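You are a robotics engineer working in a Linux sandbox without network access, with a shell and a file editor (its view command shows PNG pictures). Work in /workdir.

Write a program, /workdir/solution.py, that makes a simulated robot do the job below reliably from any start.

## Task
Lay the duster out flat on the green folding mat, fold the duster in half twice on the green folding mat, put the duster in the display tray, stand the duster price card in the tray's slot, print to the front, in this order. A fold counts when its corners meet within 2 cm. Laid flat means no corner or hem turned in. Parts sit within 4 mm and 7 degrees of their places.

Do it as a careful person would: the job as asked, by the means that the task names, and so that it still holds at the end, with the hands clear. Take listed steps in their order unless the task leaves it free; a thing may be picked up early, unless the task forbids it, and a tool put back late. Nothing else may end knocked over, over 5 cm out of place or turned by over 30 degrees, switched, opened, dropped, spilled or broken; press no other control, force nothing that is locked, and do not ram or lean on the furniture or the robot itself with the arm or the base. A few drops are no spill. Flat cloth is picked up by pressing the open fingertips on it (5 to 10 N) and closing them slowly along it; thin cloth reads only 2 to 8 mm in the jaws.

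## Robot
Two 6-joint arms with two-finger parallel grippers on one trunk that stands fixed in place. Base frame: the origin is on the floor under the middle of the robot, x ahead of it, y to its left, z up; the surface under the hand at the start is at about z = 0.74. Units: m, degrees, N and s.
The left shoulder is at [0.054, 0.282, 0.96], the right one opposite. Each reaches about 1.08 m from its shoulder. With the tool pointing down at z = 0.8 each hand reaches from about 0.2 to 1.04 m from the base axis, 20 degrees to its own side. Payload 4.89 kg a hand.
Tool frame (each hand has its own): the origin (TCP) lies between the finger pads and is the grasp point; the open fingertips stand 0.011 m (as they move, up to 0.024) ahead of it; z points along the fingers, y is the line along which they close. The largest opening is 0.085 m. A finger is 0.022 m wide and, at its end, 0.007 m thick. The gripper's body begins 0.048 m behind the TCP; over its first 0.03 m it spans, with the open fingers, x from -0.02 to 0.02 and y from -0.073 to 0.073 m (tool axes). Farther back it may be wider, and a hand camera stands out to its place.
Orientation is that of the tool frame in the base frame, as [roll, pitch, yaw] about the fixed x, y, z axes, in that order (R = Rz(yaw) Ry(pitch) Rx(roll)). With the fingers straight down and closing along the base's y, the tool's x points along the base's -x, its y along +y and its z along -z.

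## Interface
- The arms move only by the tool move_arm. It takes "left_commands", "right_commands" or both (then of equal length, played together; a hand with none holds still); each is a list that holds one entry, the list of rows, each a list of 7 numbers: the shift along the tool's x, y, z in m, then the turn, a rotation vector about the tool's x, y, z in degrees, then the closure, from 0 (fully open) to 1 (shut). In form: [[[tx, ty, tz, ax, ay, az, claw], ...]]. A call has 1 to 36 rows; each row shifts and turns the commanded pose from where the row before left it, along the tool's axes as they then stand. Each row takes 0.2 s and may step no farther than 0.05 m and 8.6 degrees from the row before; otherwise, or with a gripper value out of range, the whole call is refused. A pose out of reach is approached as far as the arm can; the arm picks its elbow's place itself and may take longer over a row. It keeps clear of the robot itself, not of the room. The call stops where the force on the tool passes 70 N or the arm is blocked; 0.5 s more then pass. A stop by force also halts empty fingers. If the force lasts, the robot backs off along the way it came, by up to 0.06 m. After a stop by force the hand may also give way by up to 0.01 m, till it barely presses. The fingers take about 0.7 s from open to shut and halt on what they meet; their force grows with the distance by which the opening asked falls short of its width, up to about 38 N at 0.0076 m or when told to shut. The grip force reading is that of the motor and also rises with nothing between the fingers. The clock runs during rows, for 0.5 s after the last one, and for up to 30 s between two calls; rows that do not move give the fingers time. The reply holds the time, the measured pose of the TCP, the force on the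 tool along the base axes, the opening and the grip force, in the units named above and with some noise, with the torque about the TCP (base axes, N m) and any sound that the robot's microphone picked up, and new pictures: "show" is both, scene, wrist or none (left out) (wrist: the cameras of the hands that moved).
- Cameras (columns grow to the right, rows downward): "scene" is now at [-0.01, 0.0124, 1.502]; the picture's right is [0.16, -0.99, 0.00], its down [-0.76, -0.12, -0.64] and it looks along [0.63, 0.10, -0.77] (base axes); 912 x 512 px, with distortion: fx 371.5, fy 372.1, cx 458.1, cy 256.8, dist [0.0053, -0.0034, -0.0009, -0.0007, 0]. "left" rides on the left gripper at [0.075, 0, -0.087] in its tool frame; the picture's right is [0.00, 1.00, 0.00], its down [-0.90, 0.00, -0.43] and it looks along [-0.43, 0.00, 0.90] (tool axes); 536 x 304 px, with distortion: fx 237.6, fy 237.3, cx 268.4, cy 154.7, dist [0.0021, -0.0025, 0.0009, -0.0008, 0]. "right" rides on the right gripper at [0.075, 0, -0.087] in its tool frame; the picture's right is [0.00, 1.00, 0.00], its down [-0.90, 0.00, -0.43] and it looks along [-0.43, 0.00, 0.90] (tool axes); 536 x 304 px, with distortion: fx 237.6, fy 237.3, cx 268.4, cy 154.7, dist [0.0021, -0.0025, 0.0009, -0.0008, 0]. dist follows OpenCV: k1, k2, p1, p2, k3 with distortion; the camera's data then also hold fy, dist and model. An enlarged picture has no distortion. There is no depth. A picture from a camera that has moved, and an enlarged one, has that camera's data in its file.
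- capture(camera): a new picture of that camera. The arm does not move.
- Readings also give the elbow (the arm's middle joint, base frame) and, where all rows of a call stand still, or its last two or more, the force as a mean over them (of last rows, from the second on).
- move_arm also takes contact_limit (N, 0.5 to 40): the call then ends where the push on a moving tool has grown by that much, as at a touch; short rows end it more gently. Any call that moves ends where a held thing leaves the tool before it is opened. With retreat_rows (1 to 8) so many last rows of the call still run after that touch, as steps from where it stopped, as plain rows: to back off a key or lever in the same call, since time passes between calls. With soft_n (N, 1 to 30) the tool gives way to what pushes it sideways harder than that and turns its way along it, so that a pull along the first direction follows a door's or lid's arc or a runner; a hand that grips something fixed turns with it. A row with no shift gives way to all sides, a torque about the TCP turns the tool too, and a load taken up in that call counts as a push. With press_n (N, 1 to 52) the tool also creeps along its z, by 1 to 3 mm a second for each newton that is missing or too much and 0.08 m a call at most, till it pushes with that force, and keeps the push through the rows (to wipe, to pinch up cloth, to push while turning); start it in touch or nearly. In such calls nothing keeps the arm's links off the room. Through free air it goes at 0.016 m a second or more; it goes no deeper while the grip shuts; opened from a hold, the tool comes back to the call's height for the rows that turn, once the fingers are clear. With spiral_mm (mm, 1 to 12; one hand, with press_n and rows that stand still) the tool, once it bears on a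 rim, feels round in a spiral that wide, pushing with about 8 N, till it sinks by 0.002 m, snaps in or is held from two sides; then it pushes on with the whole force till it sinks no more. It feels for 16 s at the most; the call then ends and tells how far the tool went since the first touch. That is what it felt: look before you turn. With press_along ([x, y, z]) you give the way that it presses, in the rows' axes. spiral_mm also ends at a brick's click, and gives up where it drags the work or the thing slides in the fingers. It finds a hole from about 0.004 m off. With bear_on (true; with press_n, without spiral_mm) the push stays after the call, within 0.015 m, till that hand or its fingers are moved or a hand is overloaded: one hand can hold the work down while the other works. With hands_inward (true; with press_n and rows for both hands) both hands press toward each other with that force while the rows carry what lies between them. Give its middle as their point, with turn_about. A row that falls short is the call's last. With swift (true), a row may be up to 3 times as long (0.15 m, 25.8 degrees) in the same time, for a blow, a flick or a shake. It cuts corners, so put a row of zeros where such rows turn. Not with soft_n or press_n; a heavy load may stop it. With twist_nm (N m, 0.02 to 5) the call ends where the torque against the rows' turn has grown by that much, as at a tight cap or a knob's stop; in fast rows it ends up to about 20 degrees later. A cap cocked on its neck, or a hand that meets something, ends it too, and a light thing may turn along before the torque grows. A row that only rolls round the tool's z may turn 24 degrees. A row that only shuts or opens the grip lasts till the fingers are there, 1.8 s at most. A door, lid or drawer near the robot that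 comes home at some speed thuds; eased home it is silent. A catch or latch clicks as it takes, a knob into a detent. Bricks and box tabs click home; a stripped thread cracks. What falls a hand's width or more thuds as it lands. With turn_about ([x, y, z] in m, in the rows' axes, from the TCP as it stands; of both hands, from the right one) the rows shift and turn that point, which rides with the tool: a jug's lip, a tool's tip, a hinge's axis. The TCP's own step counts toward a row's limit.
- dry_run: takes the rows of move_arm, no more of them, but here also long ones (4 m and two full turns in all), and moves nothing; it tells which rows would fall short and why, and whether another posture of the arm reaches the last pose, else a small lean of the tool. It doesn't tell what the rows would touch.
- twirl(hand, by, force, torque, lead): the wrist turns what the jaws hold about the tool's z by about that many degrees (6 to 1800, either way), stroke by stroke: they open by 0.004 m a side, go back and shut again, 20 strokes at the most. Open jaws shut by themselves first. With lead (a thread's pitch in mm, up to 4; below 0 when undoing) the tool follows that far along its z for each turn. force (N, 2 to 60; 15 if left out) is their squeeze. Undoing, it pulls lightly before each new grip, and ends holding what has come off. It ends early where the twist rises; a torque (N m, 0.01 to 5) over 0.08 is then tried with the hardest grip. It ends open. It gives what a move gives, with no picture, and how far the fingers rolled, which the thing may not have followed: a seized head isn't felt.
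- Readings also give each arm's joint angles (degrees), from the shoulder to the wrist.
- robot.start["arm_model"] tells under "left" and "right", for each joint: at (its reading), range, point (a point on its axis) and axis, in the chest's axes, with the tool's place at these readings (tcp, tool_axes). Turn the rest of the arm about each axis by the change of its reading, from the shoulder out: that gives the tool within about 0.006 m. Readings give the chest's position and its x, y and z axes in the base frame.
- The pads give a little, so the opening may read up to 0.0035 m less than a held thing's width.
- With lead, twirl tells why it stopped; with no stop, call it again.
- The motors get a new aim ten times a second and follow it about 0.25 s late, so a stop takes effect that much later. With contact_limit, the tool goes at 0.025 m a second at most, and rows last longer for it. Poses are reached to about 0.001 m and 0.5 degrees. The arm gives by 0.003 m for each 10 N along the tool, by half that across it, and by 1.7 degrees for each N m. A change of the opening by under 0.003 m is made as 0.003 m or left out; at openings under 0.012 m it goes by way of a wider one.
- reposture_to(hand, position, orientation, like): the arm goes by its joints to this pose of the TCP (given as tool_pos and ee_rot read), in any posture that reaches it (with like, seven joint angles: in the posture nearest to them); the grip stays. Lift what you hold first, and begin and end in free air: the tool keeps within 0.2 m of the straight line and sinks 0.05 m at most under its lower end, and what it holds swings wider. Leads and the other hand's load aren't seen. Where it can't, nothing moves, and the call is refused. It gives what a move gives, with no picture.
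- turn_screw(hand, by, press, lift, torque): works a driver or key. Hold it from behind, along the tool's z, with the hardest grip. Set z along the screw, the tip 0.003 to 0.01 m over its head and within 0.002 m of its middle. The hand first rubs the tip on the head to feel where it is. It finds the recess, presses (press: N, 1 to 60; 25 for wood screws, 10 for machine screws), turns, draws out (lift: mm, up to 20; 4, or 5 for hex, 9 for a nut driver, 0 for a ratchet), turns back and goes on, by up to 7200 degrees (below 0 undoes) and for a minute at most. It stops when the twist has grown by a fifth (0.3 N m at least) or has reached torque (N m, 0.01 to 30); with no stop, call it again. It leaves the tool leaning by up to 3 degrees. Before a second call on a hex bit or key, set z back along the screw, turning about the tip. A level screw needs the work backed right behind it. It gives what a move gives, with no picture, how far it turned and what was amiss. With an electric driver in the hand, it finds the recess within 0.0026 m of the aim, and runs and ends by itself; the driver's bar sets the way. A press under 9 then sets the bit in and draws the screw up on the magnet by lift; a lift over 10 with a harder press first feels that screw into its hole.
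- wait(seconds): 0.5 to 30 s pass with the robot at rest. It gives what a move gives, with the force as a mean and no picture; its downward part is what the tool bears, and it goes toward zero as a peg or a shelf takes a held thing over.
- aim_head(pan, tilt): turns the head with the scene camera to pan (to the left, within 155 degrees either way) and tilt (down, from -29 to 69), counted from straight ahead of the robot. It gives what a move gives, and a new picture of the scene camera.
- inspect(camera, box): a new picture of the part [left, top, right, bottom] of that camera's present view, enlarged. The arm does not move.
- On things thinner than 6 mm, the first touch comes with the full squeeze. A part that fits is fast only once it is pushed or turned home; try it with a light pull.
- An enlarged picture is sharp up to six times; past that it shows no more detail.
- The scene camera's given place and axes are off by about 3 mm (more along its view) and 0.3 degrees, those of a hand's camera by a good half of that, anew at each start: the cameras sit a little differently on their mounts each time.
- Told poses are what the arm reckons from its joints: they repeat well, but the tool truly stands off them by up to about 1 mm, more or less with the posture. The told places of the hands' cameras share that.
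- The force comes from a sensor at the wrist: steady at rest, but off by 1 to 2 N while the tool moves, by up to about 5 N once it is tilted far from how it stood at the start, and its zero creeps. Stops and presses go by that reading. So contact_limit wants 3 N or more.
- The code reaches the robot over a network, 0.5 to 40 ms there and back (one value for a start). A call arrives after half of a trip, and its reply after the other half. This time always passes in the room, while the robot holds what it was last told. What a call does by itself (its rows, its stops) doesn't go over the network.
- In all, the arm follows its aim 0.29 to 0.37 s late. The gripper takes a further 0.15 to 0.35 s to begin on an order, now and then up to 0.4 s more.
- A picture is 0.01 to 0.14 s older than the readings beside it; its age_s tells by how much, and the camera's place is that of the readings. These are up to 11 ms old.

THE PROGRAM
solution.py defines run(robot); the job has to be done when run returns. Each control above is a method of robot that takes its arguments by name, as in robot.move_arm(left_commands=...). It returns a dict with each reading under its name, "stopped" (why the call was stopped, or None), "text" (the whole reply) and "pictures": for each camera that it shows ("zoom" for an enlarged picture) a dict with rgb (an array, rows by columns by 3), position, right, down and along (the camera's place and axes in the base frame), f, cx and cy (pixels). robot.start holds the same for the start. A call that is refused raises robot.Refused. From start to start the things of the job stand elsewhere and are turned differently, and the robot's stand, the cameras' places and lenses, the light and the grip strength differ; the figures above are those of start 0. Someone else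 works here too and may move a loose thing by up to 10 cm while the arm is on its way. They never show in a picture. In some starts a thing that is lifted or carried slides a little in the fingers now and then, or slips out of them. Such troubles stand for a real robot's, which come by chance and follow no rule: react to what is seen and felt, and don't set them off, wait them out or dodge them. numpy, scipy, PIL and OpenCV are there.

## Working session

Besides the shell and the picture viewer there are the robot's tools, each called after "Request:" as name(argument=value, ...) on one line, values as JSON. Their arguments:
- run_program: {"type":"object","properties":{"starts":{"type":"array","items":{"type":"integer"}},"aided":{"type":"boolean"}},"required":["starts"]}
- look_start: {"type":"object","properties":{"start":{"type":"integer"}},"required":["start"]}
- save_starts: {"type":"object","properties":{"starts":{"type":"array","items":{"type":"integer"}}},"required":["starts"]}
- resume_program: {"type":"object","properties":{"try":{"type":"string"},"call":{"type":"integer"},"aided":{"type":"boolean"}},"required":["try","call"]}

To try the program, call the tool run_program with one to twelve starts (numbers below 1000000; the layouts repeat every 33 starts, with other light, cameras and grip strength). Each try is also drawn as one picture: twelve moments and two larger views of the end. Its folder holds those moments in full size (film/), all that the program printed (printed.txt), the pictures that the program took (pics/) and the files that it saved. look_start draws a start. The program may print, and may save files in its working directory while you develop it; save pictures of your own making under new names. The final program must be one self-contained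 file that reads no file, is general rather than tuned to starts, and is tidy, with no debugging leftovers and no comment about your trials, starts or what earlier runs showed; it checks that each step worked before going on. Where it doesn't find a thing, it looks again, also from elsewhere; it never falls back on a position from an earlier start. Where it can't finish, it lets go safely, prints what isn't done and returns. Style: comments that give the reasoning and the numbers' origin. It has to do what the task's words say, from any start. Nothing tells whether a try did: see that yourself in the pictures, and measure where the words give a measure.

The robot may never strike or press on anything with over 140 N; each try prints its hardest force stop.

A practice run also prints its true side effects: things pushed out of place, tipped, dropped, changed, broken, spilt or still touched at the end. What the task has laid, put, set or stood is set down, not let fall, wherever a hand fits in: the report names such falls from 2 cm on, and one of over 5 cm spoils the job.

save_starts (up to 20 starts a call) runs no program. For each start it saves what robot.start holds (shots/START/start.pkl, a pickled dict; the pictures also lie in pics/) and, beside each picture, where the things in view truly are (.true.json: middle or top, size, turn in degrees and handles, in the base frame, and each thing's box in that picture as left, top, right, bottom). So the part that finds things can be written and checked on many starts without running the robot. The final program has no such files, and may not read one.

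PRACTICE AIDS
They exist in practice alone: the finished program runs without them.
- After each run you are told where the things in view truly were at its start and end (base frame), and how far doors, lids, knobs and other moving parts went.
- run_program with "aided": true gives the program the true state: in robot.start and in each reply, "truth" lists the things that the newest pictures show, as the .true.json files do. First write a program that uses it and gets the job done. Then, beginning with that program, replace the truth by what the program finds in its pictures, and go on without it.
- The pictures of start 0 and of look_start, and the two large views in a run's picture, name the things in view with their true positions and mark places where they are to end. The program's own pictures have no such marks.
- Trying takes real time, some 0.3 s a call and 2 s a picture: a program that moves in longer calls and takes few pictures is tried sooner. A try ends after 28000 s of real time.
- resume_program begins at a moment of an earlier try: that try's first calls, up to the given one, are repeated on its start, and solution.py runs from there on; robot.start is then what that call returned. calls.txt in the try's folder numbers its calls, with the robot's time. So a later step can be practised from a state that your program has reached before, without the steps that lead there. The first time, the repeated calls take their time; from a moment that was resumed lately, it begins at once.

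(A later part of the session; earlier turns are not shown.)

```bash
cd /workdir; cat src/a4.py
```

```text
# ---------------------------------------------------------------- looking round, and the hands' basic moves

Grasp = namedtuple('Grasp', 'spot heading lean swing', defaults=(ZERO, 0.))


class Hands(Arms):
    def __init__(self, robot):
        super().__init__(robot)
        self.tray = self.stand = None
        self.span, self.grips, self.dodge = 0., {}, ()
        self.doubted = ZERO + 9      # where the duster lay when a close view last failed to match
        self.mount = {}      # each hand's camera in its tool frame
        for h in HANDS:
            view = View(robot.start['pictures'][h], self)
            view.eye, view.axes = (view.eye - self.at(h)) @ self.tool(h), view.axes @ self.tool(h)
            self.mount[h] = view

    def zoom(self, hand, places):
        """An enlarged view of these places from the hand's camera."""
        camera = self.mount[hand]
        at = camera.pixels((np.asarray(places) - self.at(hand)) @ self.tool(hand))
        size = np.array(camera.rgb.shape[1::-1])
        low = np.clip(at.min(0), 0, size - 20)
        high = np.clip(at.max(0), low + 20, size)
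        picture = self.robot.inspect(camera=hand, box=[int(x) for x in (*low, *high)])['pictures']['zoom']
        keep(self, picture)  #D
        return View(picture, self)

    def shown(self, hand):
        keep(self, self.now['pictures'][hand])  #D
        return View(self.now['pictures'][hand], self)

    def set_frame(self, middle, turn):
        self.origin = self.origin + self.frame @ middle
        self.frame = self.frame @ Rotation.from_euler('z', turn, degrees=True).as_matrix()

    def find_work(self):
        """Sets the work frame on the mat: x toward the tray, y away from the table's front."""
        picture = self.robot.start['pictures']['scene']
        for pan in (0, -35, 35, -70, 70, None):
            middle, turn, sided = find_mat(View(picture, self), point(0.65, 0), (0.6, 1.0)) or (ZERO, 0, False)
            if sided:
                break
            if pan is None:
                raise Setback('green mat and tray are nowhere to be seen')
            # The hands may be in the way, so they are drawn back before the head looks round.
            self.move({h: [Pose(point(0.35, -SIDE[h] * 0.5, 0.35), -SIDE[h] * 30)] for h in HANDS})
            picture = self.robot.aim_head(pan=pan, tilt=45)['pictures']['scene']
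        self.set_frame(middle, turn)
        self.near, self.far = sorted(HANDS, key=lambda h: norm(self.base(h)))
        # From the table's end the left hand reaches only the mat's front and its tray side. Then the hands
        # change places, the right one reaching over the left, and the work keeps to that corner of the mat.
        self.flank = norm(level(self.base('left') - point(-0.14, 0.135))) > 1.1
        self.west, self.east = HANDS[::-1] if self.flank else HANDS      # away from the tray, and toward it
        self.lane = 180 * self.flank                                     # the bearing from the left hand to the right one
        self.home = point(0.025, -0.025) * self.flank                    # where the flat duster's middle goes
        self.back = 0.07 if self.flank else 0.135                        # how far back both hands get
        self.folding = np.array([-Y, -X] if self.flank else [X, Y])      # the folding's right and back: it is mirrored
        self.look_out(show='wrist')
        mat = find_mat(self.shown(self.near), ZERO, 0.5)
        print('mat', mat)  #D
        if mat and norm(mat[0]) < 0.03:
            self.set_frame(*mat[:2])
        self.seek()

    def facing(self, hand, place):
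        """The side of the mat that the hand looks along when it looks away from its shoulder."""
        return 90 * round(bearing(place - self.base(hand)) / 90)

    def look_out(self, **options):
        """One hand goes high over the mat and the other over the tray's side of it, leaning clear of the first."""
        mat, side = point(0, 0.01), point(0.32, 0.03)
        lean = ZERO if self.far == 'right' else 25 * Y
        self.approach({self.near: [self.gaze(self.near, mat, 0.58, self.facing(self.near, mat))],
                       self.far: [self.gaze(self.far, side, 0.55, self.facing(self.far, side), lean)]},
                      opening=JAW, rest=1, **options)

    def look_beside(self, hand):
        """Notes where tray and card stand are now."""
        view = self.zoom(hand, box((0.08, 0.52), (-0.25, 0.38), (0,)))
        self.tray = find_tray([view], point(0.33, 0)) or self.tray
        self.stand = find_stand([view], point(0.33, 0.1)) or self.stand
        return view

    def seek(self):
        """Finds tray and card stand. From aside the card can hide its stand, so the right hand also looks from above."""
        self.look_out()
        view = self.look_beside(self.far)
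        for place in (point(0.3, 0.15), point(0.25, 0.3), point(0.4, 0)):
            if self.tray and self.stand:
                break
            self.approach({'right': [self.gaze('right', place, 0.42, 180)]}, rest=1)
            view = self.look_beside('right')
        return view

    def survey(self):
        """Looks at everything, and gives the duster."""
        self.look_out()
        self.look_beside(self.far)
        # Two halves, one after the other along the picture's short side, give about 1 mm a pixel.
        along = toward(self.facing(self.near, ZERO))
        views = [self.zoom(self.near, placed(box(part, (-0.25, 0.25), (0,)), Thing(ZERO, bearing(along))))
                 for part in ((-0.24, 0.04), (0.03, 0.33))]
        duster = find_duster(Patch(views, point(0, 0.03, CLOTH), 0.32))
        seen(self, duster, views)  #D
        if duster and duster.middle[0] < 0.19:
            return duster
        # Else it is on the tray's side, or farther off: then it is found in the cameras' whole pictures first.
        for hand in (self.far, self.near):
            whole = View(self.robot.capture(camera=hand)['pictures'][hand], self)
            rough = find_duster(Patch([whole], point(0.1, 0.05, 4 * CLOTH), (0.55, 0.4), 0.002))
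            if rough:
                views = [self.zoom(hand, np.vstack([rough.rim - 0.04, rough.rim + 0.04]) * [1, 1, 0])]
                duster = find_duster(Patch(views, rough.middle, 0.25)) or rough
                seen(self, duster, views, 'tray')  #D
                return duster
        raise Setback('the duster is nowhere to be seen')

    def clearance(self, pose, opening):
        """The hand's distance from tray, card and stand, and from the goods beyond the mat's other side."""
        middles, radii = hand_balls(pose, opening)
        blocks = [(Thing(point(-0.46, 0), 0), point(0.2, 0.6, 0.11))]
        if self.tray:
            slot = Thing(placed(SLOT_BACK * Y, self.tray), self.tray.turn)
            blocks += [(Thing(placed(0.108 * toward(a), self.tray), self.tray.turn + a), point(0.003, 0.11, RIM))
                       for a in (0, 90, 180, 270)] + [(slot, point(0.055, 0.006, SLOT_TOP))]
        if self.stand:
            blocks += [(self.stand, point(0.06, 0.025, STAND_TOP)), (self.stand, point(0.05, 0.003, CARD_TOP))]
        gaps = []
        for thing, half in blocks:
            along = toward(thing.turn)
            outside = np.abs((middles - thing.at) @ np.array([along, across(along), UP]).T) - half
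            gaps.append((np.linalg.norm(outside.clip(0), axis=1) - radii).min())
        return min(gaps)

    def stance(self, hand, grasp, opening, play=0, splay=ZERO):
        """The pose for a grasp: either way round, turned by up to play and tilted as reach and neighbours ask.

        Of splay, a further lean, only the part counts that leaves both fingers equally low."""
        options = []
        for turn in np.arange(-play, play + 1, 15):
            for heading in (grasp.heading + turn, grasp.heading + turn + 180):
                wanted = grasp.lean + toward(heading) * (splay @ toward(heading))
                for tilt in (0, 10, -10, 20, -20, 30, -30):
                    try:
                        pose = self.reach(hand, grasp.spot, heading, wanted + tilt * toward(heading), opening,
                                          square=opening > 0, most=max(45, norm(grasp.lean) + 8))
                    except Setback:
                        continue
                    twist, gap = self.twist(hand, pose), self.clearance(pose, opening)
                    wound = max(abs(twist), abs(twist + grasp.swing - turn))
                    if wound < 155 and gap > -0.002:
                        cost = (norm(pose.lean - grasp.lean - splay) + 0.6 * abs(turn) + 3000 * max(0.008 - gap, 0)
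                                + 0.3 * max(wound - 115, 0) + 0.02 * abs(twist - self.twist(hand, self.pose(hand))))
                        options.append((cost, len(options), pose))
        if not options:
            raise Setback(f'the {hand} hand cannot get at the duster there')
        return min(options)[2]

    def park(self, hand):
        """Draws the hand back toward its shoulder; the left one also turns off to its own side."""
        out = bearing(-self.base(hand)) + 40 * (hand == 'left')
        self.move({hand: [self.aside(hand, max(0.3 - self.tips(hand)[2], 0) * UP + 0.1 * unit(level(self.base(hand)))),
                          Pose(level(self.base(hand)) + 0.4 * toward(out) + 0.35 * UP, out)]})

    def approach(self, ways, then=None, **options):
        """Moves the hands. If the arms would meet on the way, or in the poses to come then, an empty hand gives way."""
        idle = 'left' if 'right' in ways else 'right'
        if not self.holds(idle) and self.meet({h: way + ([then[h]] if then else []) for h, way in ways.items()}):
            print('  park', idle)  #D
            self.park(idle)
            if idle in ways:
                self.move({'right': ways['right']})
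        return self.move(ways, **options)

    def above(self, hand, spot, pose, opening):
        return self.reach(hand, spot - 0.1 * axes(pose)[:, 2] + 0.01 * UP, *pose[1:], opening, most=70)

    def close_in(self, duster, spots, poses, opening):
        """Hovers over the spots and looks: gives how far off the close views show them."""
        self.approach({h: [self.above(h, spots[h], pose, opening)] for h, pose in poses.items()}, poses,
                      opening=opening, rest=1, show='wrist')
        offsets = {h: duster.offset(self.shown(h), spots[h]) for h in poses}
        # A high heap looks different from near by; so the second time in one place the survey is believed.
        if any(offset is None for offset in offsets.values()) and norm(duster.middle - self.doubted) > 0.006:
            self.doubted = duster.middle
            raise Changed('the duster no longer lies where it was seen')
        return {h: ZERO if offset is None else offset for h, offset in offsets.items()}

    def touch_down(self, poses, opening):
        """The last rows are short, as the arm cuts corners and the cloth may lie higher than thought."""
        if not self.move({h: [shifted(p, z * UP) for z in (0.03, 0.01, 0)] for h, p in poses.items()}, opening=opening):
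            raise Setback('a hand did not get down to the duster')

    def squeeze(self, hands, opening, force):
        """Presses the open fingertips on, shuts them in 2 s and lifts a little; gives the hands that hold nothing."""
        stopped = self.grip(hands, [opening] * 5 + list(np.linspace(opening, 0, 11)[1:]) + [0] * 3, press_n=force)
        for _ in range(2):      # a pleat that gives way between the pads ends the call early
            if stopped or max(self.width(h) for h in hands) > 0.012:
                stopped = self.grip(hands, [0] * 6, press_n=force)
        self.rise(hands, 0.012)
        print(' squeeze', [self.width(h) for h in hands])  #D
        return [h for h in hands if self.width(h) < 0.0011]

    def stances(self, grasps, opening, play=0):
        """Poses for the grasps. Where the arms would meet, the hands lean apart."""
        middle = np.mean([grasp.spot for grasp in grasps.values()], 0)
        for splay in (0, 15, 30):
            poses = {h: self.stance(h, grasp, opening, play, splay * unit(middle - grasp.spot)) for h, grasp in grasps.items()}
            if len(poses) == 1 or not self.meet({h: [self.above(h, grasps[h].spot, p, opening), p] for h, p in poses.items()}):
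                return poses
        raise Setback('the arms would be in each other\'s way')

    def can(self, grasps, opening, play=0):
        try:
            return bool(self.stances(grasps, opening, play))
        except Setback:
            return False

    def pinch(self, duster, grasps, opening, force, play=0):
        """Pinches the duster up at each grasp. After a miss the hand tries wider and farther in."""
        poses = self.stances(grasps, opening, play)
        print(' stance', *[(h, round(p.heading), p.lean[:2].round()) for h, p in poses.items()])  #D
        offsets = self.close_in(duster, {h: grasp.spot for h, grasp in grasps.items()}, poses, opening)
        poses = {h: shifted(poses[h], offsets[h]) for h in poses}
        for _ in range(3):
            self.touch_down(poses, opening)
            empty = self.squeeze(list(poses), opening, force)
            if not empty:
                return
            poses = {h: shifted(poses[h], 0.01 * toward(grasps[h].heading) + 0.004 * UP) for h in empty}
            opening = min(opening + 0.01, 0.075)
        raise Setback('the duster could not be pinched up')

    def line(self):
        """The middle of the line from the left hand's fingertips to the right one's, and its bearing (-90 to 270)."""
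        left, right = (self.tips(h) for h in HANDS)
        return (left + right) / 2, 90 + wrap(bearing(right - left) - 90)

    def lift(self, height, span=None, **options):
        """Notes how the hands hold the duster, relative to that line, and lifts it."""
        (x, y, _), turn = self.line()
        self.span = span or norm(level(self.tips('right') - self.tips('left')))
        self.grips, self.dodge = {h: self.pose(h).heading - turn for h in HANDS}, ()
        self.carry([(x, y, height, turn)], **options)

    def holding(self, hand, station, splay, lean, dodge):
        """The hand's pose with that line at a station (x, y, z, bearing); splay leans the fingers toward each other."""
        *middle, turn = station
        along = SIDE[hand] * toward(turn)
        lean = lean - (splay + dodge[hand == 'right']) * along
        if hand == 'left' and dodge[2]:
            lean = lean + max(dodge[2] - lean @ Y, 0) * Y
        return self.reach(hand, middle + along * self.span / 2, self.grips[hand] + turn, lean, most=75)

    def carry(self, stations, splay=0, lean=ZERO, step=0.03, **options):
        """Takes the line through stations. The fingers lean as asked, or less where tray or card are in the way."""
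        def poses(station, dodge):
            options = [[self.holding(h, station, splay, share * lean, dodge) for h in HANDS] for share in np.linspace(1, 0, 6)]
            return max(options, key=lambda pair: min(0.006, *(self.clearance(pose, 0.03) for pose in pair)))
        # Ways to keep the arms apart: more splay for the left hand and the right, and how far the left one
        # leans back to duck under the right arm. What has served in this hold is tried first.
        dodges = [(0, 0, 0), (12, 12, 0), (24, 24, 0)]
        if self.flank and stations[-1][3] < 45:
            dodges[:1] = [(14, -14, 0), (24, -14, 0)]
        elif self.flank:      # crossed and high, the left hand must duck in any case
            dodges[:1] = [(0, 0, 0)] * all(z < 0.17 or turn < 130 for _, _, z, turn in stations) + [(0, 0, 45), (0, 0, 60)]
        for dodge in [self.dodge] * any(self.dodge) + dodges:
            ways = dict(zip(HANDS, zip(*(poses(station, dodge) for station in stations))))
            if not self.meet(ways):
                break
        else:
            raise Setback('the arms would be in each other\'s way')
        self.dodge = dodge
        if any(dodge): print('  dodge', dodge)  #D
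        arrived = self.move(ways, step, **options)
        self.keep_duster()
        if not arrived:
            raise Setback('the hands could not follow their way')

    def keep_duster(self):
        if not all(map(self.holds, HANDS)):
            raise Setback('the duster slipped from the fingers')

    def tauten(self, tension, most):
        """Moves the hands apart till the cloth between them pulls with tension, or they are most apart."""
        line = unit(level(self.tips('right') - self.tips('left')))

        def pull(more):
            self.move({h: [shifted(self.pose(h), SIDE[h] * line * more / 2)] for h in HANDS}, rest=2)
            self.keep_duster()
            trace.append(f"{(self.tips('right') - self.tips('left')) @ line:.3f}:{(self.force('left') - self.force('right')) @ line / 2:.1f}")  #D
            return (self.force('left') - self.force('right')) @ line / 2
        # The readings' zero creeps, so it is taken anew where giving slack no longer lowers them.
        zero = (self.force('left') - self.force('right')) @ line / 2
        for _ in range(4):
            if zero < 0.8:
                break
            before, zero = zero, pull(-0.008)
            if before - zero < 0.5:
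                break
        felt = 0.
        for _ in range(16):
            self.span = (self.tips('right') - self.tips('left')) @ line
            if abs(felt - tension) < 0.8 or (felt < tension and self.span > most):
                break
            more = 0.01 if felt < 0.4 else 0.004 if felt < tension else -min(0.001 * (1 + felt - tension), 0.01)
            felt = pull(more) - zero
        print(' taut', round(zero, 1), *trace); trace.clear()  #D

    def let_go(self, hands, opening):
        self.grip(hands, [opening] * 3)
        self.move({h: [self.aside(h, by * UP - 0.03 * self.tool(h)[:, 2]) for by in (0, 0.06)] for h in hands})

    def stroke(self, poses, ways, force, opening=0., pace=0.03):
        """Presses the fingertips on the cloth and draws them along ways, at pace m a second."""
        self.touch_down(poses, opening)
        count = min(int(max(norm(way) for way in ways.values()) / (0.2 * pace)) + 2, 29)
        rows = {}
        for h, way in ways.items():
            shift = way @ self.tool(h)
            # Rows that all but stand still give the pressure time to build, and the arm time to arrive.
            rows[h] = [[*step, 0, 0, 0, 1 - opening / JAW] for step in
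                       [unit(shift) * 0.0002] * 5 + [shift / count] * count + [unit(shift) * 0.0002] * 2]
        self.send(rows, press_n=force)
        print('  pressed', [round(self.tips(h)[2] * 1000, 1) for h in ways], [self.force(h)[2].round(1) for h in ways])  #D
        self.rise(poses, 0.05)
```

```bash
cd /workdir; cat src/a5.py src/a6.py
```

```text
# ---------------------------------------------------------------- laying the duster out
#
# The cloth keeps its bends, even when it hangs. What does undo them is the table's front edge:
# a hem that is drawn up over it comes out straight.

EDGE = -0.21         # that edge, a little in front of the mat


# Up over the edge by two corners, then hem after hem; six times over if need be.
ROUND = (['up', 'front'] + ['side'] * 3) * 6


class Layer(Hands):
    def __init__(self, robot):
        super().__init__(robot)
        self.plan, self.tried, self.shakes = list(ROUND), [], 0

    def open_out(self, duster):
        """The next move toward laying the duster flat. When the plan has run out, it is shaken out for a new round."""
        spread = duster.area / DUSTER ** 2
        if abs(duster.middle[0]) > 0.17 or (self.plan[:1] == ['peel'] and spread < 0.37):
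            self.plan = []
        if self.plan and spread > 0.5 and (duster.rim[:, 1] < EDGE + 0.01).sum() > 50:
            print('PULL')  #D
            return self.pull_back(duster)
        # Below a spread of two thirds the hems cannot be told; above it there is no fold left to peel open.
        while self.plan and self.plan[0] in (('front', 'side') if spread < 0.66 else ('peel',)):
            self.plan.pop(0)
        if not self.plan:
            print('SHAKE')  #D
            self.plan = list(ROUND)
            return self.shake_out(duster)
        move = self.plan.pop(0)
        print('OFF' + move[0] if move in ('front', 'side') else move.upper())  #D
        if move == 'up':
            self.draw_up(duster, duster.handles(self.lane, self.tried)[:12])
        elif move == 'peel':      # pinched well inside, only the upper layer's corners come up
            self.draw_up(duster, [[Corner(end + 0.036 * duster.inward(end), duster.inward(end), 1) for end in duster.ends[[0, 3]]]])
        else:
            self.draw_off(duster, FRONT if move == 'front' else LEFT if self.flank else RIGHT)

    def draw_up(self, duster, pairs):
        """Hangs the duster in front of the table by the first pair of corners that can be had, and draws it up over the edge."""
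        for pair in pairs:
            grasps = {h: Grasp(corner.at + 0.016 * corner.inward, bearing(corner.inward), ZERO,
                               wrap(bearing(-Y - SIDE[h] * toward(self.lane)) - bearing(corner.inward))) for h, corner in zip(HANDS, pair)}
            if self.can(grasps, 0.065, play=30):
                break
            if self.flank and pair is pairs[0] and pair[0].at[1] > -0.01 and self.can({'right': grasps['left']._replace(swing=-60)}, 0.065, play=30):
                self.plan.insert(0, 'up')
                return self.fetch(duster, grasps['left']._replace(swing=-60))
        else:
            print('SHAKE')  #D
            return self.shake_out(duster)
        self.pinch(duster, grasps, 0.065, 5, play=30)
        self.lift(0.07)
        self.span = min(self.span - 0.005, 0.275)
        self.grips = {h: g.heading + g.swing + 180 * round(wrap(self.pose(h).heading - g.heading) / 180) - self.lane
                      for h, g in grasps.items()}
        x, lane = self.home[0], self.lane
        self.carry([(x, -0.05, 0.33, 135 * self.flank), (x, EDGE - 0.07, 0.35, lane)], step=0.04, rest=2)
        self.tauten(2.5, 0.32)
        x += self.flank * (DUSTER - self.span) / 2      # a short span is kept to the left hand's side
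        self.carry([(x, EDGE - 0.07, 0.06, lane), (x, -0.15, 0.03, lane)], step=0.04)
        self.carry([(x, self.back - 0.03, 0.025, lane), (x, self.back, 0.002, lane)], lean=30 * Y)
        self.tried = [self.tips(h) for h in HANDS]
        self.let_go(HANDS, 0.05)

    def fetch(self, duster, grasp):
        """The right hand leads a corner round the heap, to where the left one can take it."""
        print('FETCH')  #D
        self.pinch(duster, {'right': grasp}, 0.065, 5, play=30)
        heading, goal = self.pose('right').heading, point(0.15, -0.05)
        turn = np.clip(wrap(130 - grasp.heading), -75, 75)
        spots = [self.tips('right') + 0.02 * UP, (self.tips('right') + goal) / 2 + 0.03 * UP, goal + 0.02 * UP, goal + 0.004 * UP]
        self.move({'right': [self.reach('right', spot, heading + turn * k) for spot, k in zip(spots, (0, 0.5, 1, 1))]}, step=0.025)
        self.let_go(['right'], 0.05)

    def draw_off(self, duster, hem):
        """Hangs the duster over the mat by the red line next to a hem, and trails it till that hem overhangs the edge."""
        duster.orient(X, Y)
        back = toward(duster.square.turn + 90 * (hem + 1))
        edges = {self.west: duster.crossing((hem - 1) % 4, 0.89), self.east: duster.crossing((hem + 1) % 4, 0.11)}
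        self.pinch(duster, {h: Grasp(edge + 0.014 * inward - 0.017 * back + CLOTH * UP, bearing(inward), ZERO, wrap(-90 * hem))
                            for h, (edge, inward) in edges.items()}, 0.055, 7, play=30 * self.flank)
        self.lift(0.05)
        (x, y, _), turn = self.home, self.line()[1] - self.lane
        # While it is turned to the front it keeps to the tray's side, where both hands reach it well.
        swing = [(x + 0.08 * abs(np.sin(np.radians(turn * k))), (1 - k) * (self.back + 0.005) + k * (y - 0.02), 0.3 - 0.08 * k * k, self.lane + turn * k)
                 for k in np.linspace(1, 0, 2 + int(abs(turn) / 30))]
        self.carry(swing, step=0.04, rest=2)
        self.tauten(2, self.span + 0.02)
        keep(self, self.robot.inspect(camera='scene', box=self.sbox(0.2, 0.36))['pictures']['zoom'], 'hang0')  #D
        # The lower hem touches at a height of 0.27 m. It is dragged from then on: pushed down, it would turn under.
        path = (self.back - 0.015, 0.284), (y * 2, 0.247), (y * 1.5 - 0.09, 0.16), (y - 0.17, 0.07), (EDGE - 0.02, 0.01)
        self.carry([(x, *station, self.lane) for station in path])
        self.let_go(HANDS, 0.05)

    def pull_back(self, duster):
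        """Slides the duster home with a fingertip near each end of its back hem, or as near as the hand gets."""
        duster.orient(X, Y)
        right, left = duster.ends[2:]
        line = unit(right - left)
        middle = (left + right) / 2 - across(line) * DUSTER / 2
        spots = {self.west: left + 0.025 * line - 0.025 * across(line),
                 self.east: right - 0.025 * line - (0.105 if self.flank else 0.025) * across(line)}
        ways = {h: placed(spot - middle, Thing(self.home, -bearing(line))) - spot for h, spot in spots.items()}
        poses = {}
        for h, spot in spots.items():      # each hand leans as much as the farther end of its way needs
            far = max(ZERO, ways[h], key=lambda way: norm(spot + way - self.base(h)))
            poses[h] = shifted(self.stance(h, Grasp(spot + far + 0.003 * UP, self.pose(h).heading), 0, play=45), -far)
        self.approach({h: [self.reach(h, spots[h] + 0.07 * UP, *p[1:])] for h, p in poses.items()}, opening=0)
        self.stroke(poses, ways, 4)

    def shake_out(self, duster):
        """Hangs the duster from one corner, so that its folds fall open. Pinched well inside, only the top layer comes up."""
        corners = sorted(duster.corners(), key=lambda corner: -corner.merit)[:3]
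        first = self.shakes // 2 % 3      # a corner that has not served twice gives way to the next best
        corners = corners[first:] + corners[:first] + [Corner(duster.middle, X, 0)]
        self.shakes += 1
        for corner, hand in itertools.product(corners, (self.near, self.far)):
            grasp = Grasp(level(corner.at) + 0.045 * corner.inward + 4 * CLOTH * UP, bearing(corner.inward))
            if self.can({hand: grasp}, 0.045, play=45):
                self.park(OTHER[hand])
                self.pinch(duster, {hand: grasp}, 0.045, 5, play=45)
                return self.trail(hand)
        raise Setback('no hand can get at the duster')

    def trail(self, hand):
        """Lifts the duster clear with one hand, its diagonal being 0.45 m, and trails it down across the mat."""
        way = toward(-20 if self.flank else 30)
        spots = [point(*self.tips(hand)[:2], 0.46)] + [point(0.14, 0.1 - 0.13 * self.flank, height) - run * way for run, height in
                                                       ((0.33, 0.46), (0.22, 0.33), (0.11, 0.2), (0.03, 0.07), (0, 0.015))]
        outs = [level(spot - self.base(hand)) for spot in spots]
        spots = [spot - unit(out) * max(norm(out) - 0.95, 0) for spot, out in zip(spots, outs)]      # kept within reach
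        self.move({hand: [self.reach(hand, spot, self.pose(hand).heading, most=70) for spot in spots]}, step=0.035)
        self.let_go([hand], 0.05)

    def put_back(self):
        """After a setback the duster is let go where it lies. If it hangs, or might slide off the table, one hand trails it onto the mat."""
        holding = [h for h in (self.near, self.far) if self.holds(h)]
        if any(self.tips(h)[2] > 0.08 or self.tips(h)[1] < -0.06 for h in holding):
            self.let_go([OTHER[holding[0]]], 0.05)
            self.park(OTHER[holding[0]])
            self.trail(holding[0])
        else:
            self.let_go(HANDS, 0.05)


# ---------------------------------------------------------------- folding
#
# Each fold is made by lifting the duster by the two ends of the fold-to-be. The halves then hang
# level with each other, and stay so as the duster is trailed down onto the mat.

HANG = 0.185         # a half of the duster hangs free from this height
TWO_LAYERS = 0.0026  # the jaws read up to this with a pleat of only one layer in them


class Folder(Layer):
    def drape(self, start, way, travel, low, opening, splay=0, rolls=(30, 35)):
        """Trails the duster down from above start; rolls are how far the fingers lean back at first and at last.

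        Its hems touch from a height of 0.15 to 0.12 m. That stretch is as shallow as the way allows, or they
        would turn under; the rest is a quarter circle that keeps the lower half dragging."""
        path = ((0, 0.152), (travel - 0.115, 0.115), (travel - 0.07, 0.083), (travel - 0.035, 0.045),
                (travel - 0.01, 0.02), (travel, low))
        turn = self.line()[1]
        turn += wrap(2 * (bearing(across(way)) - turn)) / 2      # across the way, whichever way round the hands are
        stations = [(*(start + run * way + height * UP), turn) for run, height in path]
        self.carry(stations[:3], splay, -rolls[0] * way, step=0.02)
        self.carry(stations[3:], splay, -rolls[1] * way, step=0.02)
        self.let_go(HANDS, opening)

    def fold_once(self, duster):
        """Leaves the fold at the right and the hems at the left."""
        hems = {self.west: duster.crossing(LEFT), self.east: duster.crossing(RIGHT)}
        self.pinch(duster, {h: Grasp(edge + 0.014 * inward + CLOTH * UP, bearing(inward), ZERO, 90)
                            for h, (edge, inward) in hems.items()}, 0.055, 7)
        self.lift(HANG, step=0.025)
        self.tauten(2, self.span + 0.02)
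        middle, turn = self.line()
        start = (-0.015, -0.02) @ self.folding + HANG * UP
        self.carry([(*(middle + (start - middle) * k), turn + (90 + 90 * self.flank - turn) * k)
                    for k in np.linspace(0, 1, 7)[1:]], step=0.025, rest=3)
        self.tauten(2, self.span + 0.01)
        # The way down begins as far off as the hands reach.
        first = -0.05 if self.flank else max(self.base('right')[0] - 1.045, -0.075)
        self.drape((first, -0.02) @ self.folding, self.folding[0], 0.165 - first, 0.008, 0.04, rolls=(30, 25))

    def stagger(self, duster):
        """Slides the upper hem back at its middle till a strip of the lower one lies bare; gives the new view and that width."""
        for _ in range(4):
            edge, inward = duster.crossing(LEFT)
            # The upper layer's first red line tells where its hem is. If that layer juts out, the whole is wider.
            bare = duster.red_line(edge, inward, np.linspace(0.03, 0.075, 46)) - MARGIN
            hidden = 2 * max((duster.crossing(RIGHT)[0] - edge) @ inward - DUSTER / 2, 0) * (bare < 0.003)
            print('  bare', round(bare, 4), round(hidden, 4))  #D
            if bare > 0.008:
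                return duster, bare
            spot = edge + (bare + 0.022) * inward + 0.005 * UP
            pose = self.stance(self.west, Grasp(spot, bearing(inward)), 0.055)
            pose = shifted(pose, self.close_in(duster, {self.west: spot}, {self.west: pose}, 0.055)[self.west])
            self.stroke({self.west: pose}, {self.west: (0.016 - bare + hidden) * inward}, 3, 0.055, pace=0.015)
            duster = self.survey()
            if duster.folds() != 1:
                break
        raise Setback('the upper layer would not slide back')

    def fold_again(self, duster):
        """Leaves the second fold at the front.

        Fingers pressed on two layers draw up only the upper one. So that one is slid back, and one hand pinches the
        bare strip of the lower one, whose ridge then carries both. The other pinches the first fold, which joins them."""
        duster, bare = self.stagger(duster)
        (edge, _), (loop, _) = duster.crossing(LEFT), duster.crossing(RIGHT)
        inward, west, east = unit(loop - edge), self.west, self.east
        # The leaning fingers get both layers with their lowest edge from 0 to 0.01 m beyond the fold; it is 0.011 m from their middle.
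        spot = loop - 0.0065 * inward + 0.005 * UP
        pose = self.stance(east, Grasp(spot, bearing(-inward), -14 * inward), 0.05)
        strip = edge + (0.45 * bare + 0.01) * inward
        self.pinch(duster, {west: Grasp(strip + CLOTH * UP, bearing(inward), 30 * inward)}, 0.055, 7)
        self.move({west: [self.reach(west, strip + 0.004 * inward + 0.035 * UP, *self.pose(west)[1:])]}, step=0.015)
        # That lift drags the duster by some millimetres, so the second hand looks only now.
        for deeper in (0, 0.004, -0.003):
            self.move({east: [self.above(east, spot, pose, 0.05)]}, opening=0.05, rest=1, show='wrist')
            offset = duster.offset(self.shown(east), loop)
            self.touch_down({east: shifted(pose, (-0.003 * inward if offset is None else offset) - deeper * inward)}, 0.05)
            self.squeeze([east], 0.05, 5)
            if self.width(east) >= TWO_LAYERS:
                break
            self.grip([east], [0.05] * 3)
        else:
            raise Spoilt('the hand did not get both layers')
        keep(self, self.robot.capture(camera=east)['pictures'][east], 'taken')  #D
        self.lift(0.06, norm(self.tips('left') - self.tips('right')) - 0.004, splay=18, step=0.015)
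        self.tauten(1.2, self.span + 0.02)
        self.lay_square()

    def lay_square(self):
        (x, y, _), turn = self.line()
        first = 0.1 if self.flank else 0.15
        start = (0.09, first) @ self.folding
        self.carry([(x, y, HANG, turn), (*start[:2], HANG, 90 * self.flank)], 18, step=0.025, rest=3)
        keep(self, self.robot.inspect(camera='scene', box=self.sbox())['pictures']['zoom'], 'hang2')  #D
        self.drape(start, -self.folding[1], first + 0.125, 0.012, 0.025, 18, (20, 35))

    def scoop(self, duster):
        """Takes the ends of the second fold and lifts the duster by them.

        A finger drawn over the top would shift the upper half. So the hands lean far over: the upper
        finger comes straight down, while the lower one slides along the mat and under the fold."""
        line = unit(duster.ends[1] - duster.ends[0])
        back = across(line) * np.sign(across(line) @ duster.axes[1])
        roll, openings = 32 * back, np.linspace(0.04, 0, 8)
        inward = {self.west: line, self.east: -line}
        spots = {h: duster.edge(end + 0.02 * inward[h], back) for h, end in zip(inward, duster.ends)}
        poses = {h: self.stance(h, Grasp(spots[h] + 0.023 * back, bearing(inward[h]), roll + 14 * inward[h], -90 * self.flank), 0)
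                 for h in inward}
        # Seen from an upright hand, the fold's height does not shift its place across the fold.
        offsets = self.close_in(duster, spots, {h: p._replace(lean=14 * inward[h]) for h, p in poses.items()}, openings[0])
        for depth in (0.023, 0.028):
            ways = {}
            for h, pose in poses.items():
                lower = axes(pose)[:, 1] * -np.sign(axes(pose)[2, 1])
                ways[h] = [on_tips(spots[h] + (depth + offsets[h] @ back) * back + level(lower) * o / 2, *pose[1:], o) for o in openings]
            self.touch_down({h: shifted(ways[h][0], -0.015 * back) for h in ways}, openings[0])
            self.move(ways, step=0.008, opening=openings, rest=3)
            if max(map(self.width, HANDS)) > 0.008:
                self.grip(HANDS, [0] * 4)
            print(' squeeze', [self.width(h) for h in HANDS], self.force('left'), self.force('right'))  #D
            poses = {h: pose for h, pose in poses.items() if self.width(h) < TWO_LAYERS}
            if not poses:
                break
            self.let_go(list(poses), openings[0])
        else:
            raise Spoilt('the fold could not be picked up')
        self.lift(0.02, splay=14, lean=roll, step=0.02)
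        middle, turn = self.line()
        self.carry([(*(middle + run * back)[:2], z, turn) for run, z in ((0.03, 0.08), (0.08, 0.16), (0.1, 0.2))], 14, step=0.025)
        print(' held', [self.width(h) for h in HANDS], self.force('left') - self.force('right'))  #D
        if self.width(self.west) < TWO_LAYERS:
            raise Spoilt('the inner layer has dropped out')

    def pat(self, duster):
        """Presses the free corners down. They curl up by as much as 0.015 m, and one that was turned in tends to turn in again."""
        for k in range(4) if duster.folds() == 0 else [3]:
            inward = unit(duster.ends[k - 1] - duster.ends[k]) + unit(duster.ends[k - 3] - duster.ends[k])
            spot = duster.ends[k] + 0.012 * inward + 0.006 * UP
            hand = min(HANDS, key=lambda h: norm(spot - self.base(h)))
            pose = self.stance(hand, Grasp(spot, bearing(inward) + 90), 0, play=45)
            self.approach({hand: [self.above(hand, spot, pose, 0)]}, {hand: pose}, opening=0)
            self.stroke({hand: pose}, {hand: -0.002 * inward}, 4)

    def lay_again(self, duster):
        """Hanging once more lets a layer that was slid back come forward again."""
        self.scoop(duster)
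        self.lay_square()

    def carry_to_tray(self, duster):
        """Lifts the duster by the ends of its second fold and trails it down into the tray."""
        if self.tray is None:
            raise Setback('the tray is not in view')
        self.scoop(duster)
        # It hangs 0.015 m inside the back wall, and the fingers open as far inside the front one.
        self.carry([(*placed(point(0, 0.06, 0.22), self.tray), self.tray.turn)], 14, step=0.025, rest=2, show='wrist')
        if not tray_stays(self.shown('right'), self.tray):
            raise Setback('the tray has been moved')
        self.carry([(*placed(point(0, 0.088, 0.18), self.tray), self.tray.turn)], 14, step=0.02)
        self.drape(placed(point(0, 0.088, 0.002), self.tray), toward(self.tray.turn - 90), 0.166, 0.012, 0.025, 14, (0, 20))

    def in_tray(self, duster):
        ends = placed(duster.ends - self.tray.at, Thing(ZERO, -self.tray.turn)) if self.tray else np.ones((1, 3))
        return np.abs(ends[:, :2]).max() < 0.107
```

```bash
cd /workdir; cat src/a7.py src/a8.py; cat build.sh dev/k2.py dev/log.py
```

```text
# ---------------------------------------------------------------- the price card

GRIP_DEPTH = 0.022   # how far the fingertips come down the card's faces


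class Clerk(Folder):
    def watch(self, place, turn):
        """The left hand's pose for a view of a card's face at place, from in front and clear of the right hand."""
        return self.gaze('left', place, 0.3, turn + 90, 38 * toward(turn + 90))

    def hover(self, find, thing, offset):
        """Takes the right hand to offset from the thing, following it if it has been moved; gives where it is now."""
        for _ in range(4):
            self.move({'right': [self.reach('right', placed(offset, thing), thing.turn + 180)]}, step=0.03, rest=2, show='wrist')
            before, thing = thing, find([self.shown('right')], thing.at)
            if thing is None:
                break
            if norm(thing.at - before.at) < 0.012 and abs(thing.turn - before.turn) < 8:
                return thing
        raise Setback('card stand or tray is not where it was seen')

    def take_card(self):
        if self.stand is None:
            raise Setback('the card stand is not in view')
        self.move({'left': [self.watch(placed(point(0, SLOT_BACK, 0.07), self.tray), self.tray.turn)]})
        self.grip(['right'], [0.04])
        self.stand = self.hover(find_stand, self.stand, (CARD_TOP + 0.05) * UP)
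        print(' stand', self.stand, err(self, 'card stand', self.stand))  #D
        pose = self.reach('right', self.stand.at + (CARD_TOP - GRIP_DEPTH) * UP, self.stand.turn + 180, most=0)
        if not self.move({'right': [shifted(pose, 0.035 * UP), pose]}, step=0.015, opening=0.03):
            raise Setback('the hand did not get down to the card')
        self.grip(['right'], [0.015, 0.005, 0, 0, 0])
        self.rise(['right'], 0.075, step=0.015)
        self.keep_card()

    def keep_card(self):
        if not self.holds('right'):
            raise Setback('the card is not in the fingers')

    def settle(self, pose):
        """Poses are reached to a millimetre, but read to a tenth of it: so the rest is made good in small steps."""
        for _ in range(5):
            self.move({'right': [pose]}, step=0.02, rest=1)
            if norm(level(self.at('right') - pose.at)) < 0.0003 and abs(wrap(self.pose('right').heading - pose.heading)) < 0.25:
                break
        self.keep_card()

    def aim_card(self):
        """The pose in which the card's lower edge just enters the slot.

        Card and slot are measured in the same picture each time, so the cameras' own errors drop out."""
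        along, back = toward(self.tray.turn), toward(self.tray.turn + 90)
        slot = placed(point(0, SLOT_BACK, SLOT_TOP), self.tray)
        held = CARD_HEIGHT - GRIP_DEPTH
        pose = on_tips(slot + (held + 0.025) * UP + 0.012 * back, self.tray.turn + 180)
        self.move({'left': [self.watch(slot + 0.022 * UP, self.tray.turn)], 'right': [pose]}, step=0.02, rest=2)
        self.keep_card()
        # From the front: where the card's lower edge is along the slot, how high it is, and how it is tilted.
        view = self.zoom('left', slot + box((-0.085, 0.085), (-0.02, 0.03), (-0.01, 0.11)) @ np.array([along, back, UP]))
        ends = find_slot(view, self.tray)
        face = Patch([view], self.tips('right') - 0.015 * UP, (0.08, 0.07), 0.0005, along, UP)
        mask = card_mask(face)
        if ends is None or mask is None or abs(norm(ends[1] - ends[0]) - SLOT_LENGTH) > 0.005:
            raise Setback('card and slot are not both in view')
        (x, z, _), sides, tilt = bounding_box((face.outline(mask) - self.tips('right')) @ np.array([along, UP, back]).T)
        if abs(sides - (CARD_LENGTH, CARD_HEIGHT)).max() > 0.008:
            raise Setback('the card is not held square')
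        if not printed(face, mask):
            raise Setback('the card\'s print faces away')
        x, z, _ = placed(point(x, z), Thing(ZERO, -tilt))
        pose = on_tips(self.tips('right'), pose.heading, -tilt * along)
        spot = self.tips('right') + along * ((ends.mean(0) - self.tips('right')) @ along - x)
        spot[2] = SLOT_TOP + CARD_HEIGHT / 2 - z
        print(' face', round(x, 4), round(z, 4), round(tilt, 1), sides, (ends.mean(0) - slot) * 1000)  #D
        pose = Pose(spot - tip_length(0) * axes(pose)[:, 2], pose.heading, pose.lean)
        # From above, edge-on: how far the card is behind the slot, and how the slot runs.
        self.move({'right': [shifted(pose, 0.005 * UP)]}, step=0.02, rest=2)
        self.keep_card()
        view = self.zoom('right', slot + box((-0.065, 0.065), (-0.03, 0.04), (0,)) @ np.array([along, back, UP]))
        ends = find_slot(view, self.tray)
        top = Patch([view], point(*self.at('right')[:2], SLOT_TOP + 0.005), (0.065, 0.007), 0.0003, along, back)
        yellow = (np.minimum(top.r, top.g) - top.b).clip(0) * (top.hue() > 0.85)
        edge = top.places[(yellow > 0.5 * yellow.max()) & ((top.places - slot) @ along > 0.025)]
        if ends is None or len(edge) < 50:
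            raise Setback('card and slot are not both in view')
        way = unit(ends[1] - ends[0])
        heading = bearing(-way)
        # The card's middle, from its near end and the hand's heading.
        middle = edge.mean(0) + toward(self.pose('right').heading) * ((edge.mean(0) - slot) @ along)
        print(' top', round((middle - self.at('right')) @ back * 1000, 1), round((ends.mean(0) - slot) @ back * 1000, 1), round(wrap(heading - 180), 2))  #D
        behind = (middle - ends[0]) @ across(way)
        now = self.at('right')
        return Pose(pose.at + across(way) * ((now - pose.at) @ across(way) - behind), heading, pose.lean)

    def slot_card(self):
        """Lowers the card into the slot, feeling for it if it lands on the rim, and lets go once it is seated."""
        self.move({'right': [self.reach('right', placed(point(0, SLOT_BACK + 0.012, 0.13), self.tray), self.tray.turn + 180)]}, step=0.03)
        self.keep_card()
        for _ in range(3):
            pose = self.aim_card()
            pose = shifted(pose, P.get('off', ZERO))  #D
            self.settle(shifted(pose, 0.005 * UP))
            home = shifted(pose, -(SLOT_DEPTH + 0.006) * UP)
            self.move({'right': [home]}, step=0.003, contact_limit=4)
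            print(' tap', (self.at('right') - pose.at) * 1000, self.now['stopped'])  #D
            if pose.at[2] - self.at('right')[2] < 0.01 and self.holds('right'):
                self.send({'right': [[0, 0, 0, 0, 0, 0, 1]] * 3}, press_n=4, spiral_mm=2.5)
                print(' spiral', (self.at('right') - pose.at) * 1000, self.now['stopped'], self.now['text'][:200])  #D
            self.keep_card()
            if pose.at[2] - self.at('right')[2] > 0.01:
                self.grip(['right'], [0.02] * 3)
                self.rise(['right'], 0.08)
                return
            self.rise(['right'], 0.03)
        raise Setback('the card would not go into the slot')

    def card_stands(self):
        """Whether the card is seen in the slot: upright, sunk to the slot's floor, and with its print to the front."""
        slot, along = placed(point(0, SLOT_BACK, SLOT_TOP), self.tray), toward(self.tray.turn)
        self.move({'left': [self.watch(slot + 0.022 * UP, self.tray.turn)]}, rest=1)
        view = self.zoom('left', placed(box((-0.085, 0.085), (-0.02, 0.03), (-0.01, 0.11)), Thing(slot, self.tray.turn)))
        face = Patch([view], slot + 0.04 * UP, (0.08, 0.045), 0.0005, along, UP)
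        mask = card_mask(face)
        if mask is None:
            return False
        (x, z, _), sides, tilt = bounding_box((face.outline(mask) - slot) @ np.array([along, UP, across(along)]).T)
        print(' stands', round(x, 4), round(z, 4), sides, round(tilt, 1), printed(face, mask), P['print'])  #D
        shown = CARD_HEIGHT - SLOT_DEPTH
        return (max(abs(x), abs(z - shown / 2)) < 0.008 and abs(sides - (CARD_LENGTH, shown)).max() < 0.008
                and abs(tilt) < 4 and printed(face, mask))


# ---------------------------------------------------------------- the job

GAP = 0.014          # of the 0.02 m that the corners may be apart, the layers' heights take the rest


class Job(Clerk):
    def duster_steps(self):
        """Looks before every move and takes the next step from what it sees, so a step that failed is done over."""
        earned = 0      # how many folds there may be: one more than were last seen, in order, on the mat
        setbacks, step = 0, None
        for _ in range(P.get('moves', 70)):
            plan, before = list(self.plan), step
            try:
                duster = self.survey()
                duster.orient(*((-X, Y) if self.flank and earned == 3 else self.folding))
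                folds = duster.folds()
                gap = duster.gap() if folds == 2 else 0
                if folds == 2: print('  gap', round(gap, 4))  #D
                if P.get('spoil') == (folds, earned): P['spoil'] = folds = None; print('SPOIL')  #D
                if folds == 0 and 'spoil' in P and not P['spoil']: return  #D
                placed_well = self.in_tray(duster) if earned == 3 else np.abs(duster.ends[:, :2]).max() < 0.2
                if folds is None or folds > earned or not placed_well or setbacks > 2:
                    step = self.open_out
                elif gap >= GAP:
                    step = self.open_out if before == self.lay_again or earned == 3 else self.lay_again
                elif folds != 1 and before != self.pat:
                    step = self.pat
                elif earned == 3:
                    return
                else:
                    step = (self.fold_once, self.fold_again, self.carry_to_tray)[folds]
                if step == self.open_out:
                    earned = 0
                elif step == self.pat:
                    print('PAT')  #D
                else:
                    earned, self.plan = min(folds + 1, 2) + (step == self.carry_to_tray), ['peel'] + ROUND[1:]
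                    print('STEP', folds, 'again' * (step == self.lay_again))  #D
                step(duster)
                setbacks = 0
            except Changed as change:
                print('Setback:', change)
                self.plan, step = plan, before
                earned = min(earned, 2)
            except Setback as setback:
                print('Setback:', setback)
                setbacks += 1
                earned = 0 if isinstance(setback, Spoilt) else min(earned, 2) if step == self.carry_to_tray else earned
                if setbacks > 2:
                    self.plan = []
                self.put_back()
        raise Setback('the duster is not folded in the tray')

    def card_steps(self):
        for _ in range(6):
            try:
                if self.holds('right'):      # it waits over the stand while the left hand looks for the tray anew
                    self.move({'right': [self.aside('right', 0.03 * UP), self.reach('right', self.stand.at + 0.13 * UP, 180)]}, step=0.03)
                    self.move({'left': [self.gaze('left', self.tray.at, 0.5, 90)]}, rest=1)
                    self.look_beside('left')
                else:
                    self.seek()
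                    self.take_card()
                self.slot_card()
            except Setback as setback:
                print('Setback:', setback)
                if not self.holds('right'):
                    self.let_go(['right'], 0.03)
            if not self.holds('right') and self.card_stands():
                return
        raise Setback('the card does not stand in the slot')

    def give_up(self):
        """Whatever is held is lowered till it touches, and let go there."""
        for h in HANDS:
            if self.holds(h):
                self.move({h: [self.aside(h, -self.tips(h)[2] * UP)]}, step=0.01, contact_limit=3)
        self.let_go(HANDS, 0.04)


def run(robot):
    job = Job(robot)
    try:
        job.find_work()
        job.duster_steps()
        job.card_steps()
        job.look_out()
        print('The duster lies folded in the tray, and its price card stands in the slot.')
    except (Setback, robot.Refused) as reason:
        print('Not done:', reason)
        job.give_up()
cd /workdir; cat src/a*.py "$@" > solution.py; python3 -m py_compile solution.py
real_run = run
class Job(Job):
    def __init__(s, robot): super().__init__(robot); P['job'] = s
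def run(robot):
    P['moves'] = MOVES
    try: real_run(Spy(robot))
    except Exception as e: print('FAIL', traceback.format_exc()[-700:])
    print('CARD', {k: v for k, v in TRUTH.get('duster price card', {}).items() if k in ('centre', 'yaw', 'tilt')})
    finish(P['job'])
MOVES = 20


import builtins, time, pickle, traceback
np.set_printoptions(precision=3, suppress=True, linewidth=200)
trace = []; STORE = []; TRUTH = {}; T0 = time.time(); P = {}
def print(*a):
    with open('log.txt', 'a') as f: builtins.print(*a, file=f)
def truth(rep):
    t = rep.get('truth') or []
    if isinstance(t, dict): t = t['things']
    return {x['name']: x for x in t}
class Spy:
    def __init__(s, r): s.r = r; s.start = r.start; s.Refused = r.Refused; s.calls = 0; TRUTH.update(truth(r.start))
    def __getattr__(s, n):
        def call(**k):
            rep = getattr(s.r, n)(**k); s.calls += 1; TRUTH.update(truth(rep)); return rep
        return call
def keep(s, pic, tag=''):
    STORE.append(dict(pic=pic, frame=(s.origin, s.frame), truth=dict(TRUTH), t=s.now['t'], tag=tag, now={k: v for k, v in s.now.items() if k not in ('pictures', 'truth', 'text')}))
def mm(v): return (np.asarray(v) * 1000).round().astype(int)
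def seen(s, d, views, tag='survey'):
    if tag == 'survey':
        for k in (1, 2): STORE[-k]['tag'] = 'survey%d' % (2 - k)
        STORE[-3]['tag'] = 'beside'
    else: STORE[-1]['tag'] = tag
    t = TRUTH.get('duster'); out = []
    if d is not None:
        d.orient(*((-X, Y) if s.flank and tag == 'tray' else s.folding))
        out += ['folds', d.folds(), 'area', round(d.area / DUSTER ** 2, 2), 'at', mm(d.ends.mean(0)[:2]), d.square.turn, 'sides', mm(np.linalg.norm(np.roll(d.ends, -1, 0) - d.ends, axis=1)), 'bows', mm(d.bows)]
        if d.area > 0.085: out += ['miss', mm(np.linalg.norm(d.square.at + CORNERS @ d.axes - d.ends, axis=1))]
    if t:
        o = s.local(t['own_corners']); out += ['| open', t['lies_open'], 'top', mm(t['top_z'] - 0.742)]
        D = np.linalg.norm(o[:, None] - o, axis=-1); side = np.array([D[k, (k + 1) % 4] for k in range(4)])
        out += ['true', mm(side)]
        if side.max() < 0.07: out += ['GAP', mm(D.max()), *mm(o[np.argsort(o[:, 2])] - o.mean(0) * [1, 1, 0])]
    print(tag.upper(), len(STORE), 'call', s.robot.calls, 't', s.now['t'], *out)
def err(s, name, thing):
    t = TRUTH.get(name)
    if t: return ((thing.at - s.local(t.get('centre', t.get('top'))))[:2] * 1000).round(1), round(wrap(thing.turn - t['yaw'] + bearing(s.frame[:, 0])), 1)
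def finish(s):
    pickle.dump(STORE, open('data.pkl', 'wb')); print('END t', s.now['t'], 'real', round(time.time() - T0))
def variant(robot):
    """dev: the layout's number"""
    import json
    me = robot.start['left_tool_pos'] + robot.start['right_tool_pos']
    return int(abs(hash(tuple(me)))) 
def resumed(cls, robot, run):
    """dev: state of an earlier try"""
    now = robot.start; n = int(run.split('start')[-1]); spy = Spy(robot)
    spy.start = pickle.load(open('/workdir/shots/%d/start.pkl' % (n if n < 33 else n % 33), 'rb'))
    s = cls(spy); s.now = now; s.origin, s.frame = pickle.load(open('/workdir/runs/%s/data.pkl' % run, 'rb'))[-1]['frame']
    s.closure = {h: 1 if s.width(h) < 0.009 else float(np.clip(1 - s.width(h) / JAW, 0, 1)) for h in HANDS}
    s.near, s.far = sorted(HANDS, key=lambda h: norm(s.base(h)))
    return s
def start_no(robot):
    import json
    K = json.load(open('/workdir/dev/keys.json')); me = np.array(robot.start['left_tool_pos'] + robot.start['right_tool_pos'])
    return int(min(K, key=lambda k: norm(np.array(K[k]) - me)))
def sbox(s, w=0.13, d=0.2):
    v = View(s.robot.start['pictures']['scene'], s); c = s.line()[0]; at = v.pixels(c + box((-w, w), (-0.1, 0.1), (-d, 0.03)))
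    return [int(x) for x in (*np.clip(at.min(0), 0, [890, 490]), *np.clip(at.max(0), 22, [912, 512]))]
Hands.sbox = sbox
def peek(s):
    if P.get('peek'):
        keep(s, s.robot.inspect(camera='scene', box=s.sbox(0.1, 0.12))['pictures']['zoom'], 'peek'); keep(s, s.robot.inspect(camera='left', box=[140, 80, 400, 280])['pictures']['zoom'], 'peek')
```

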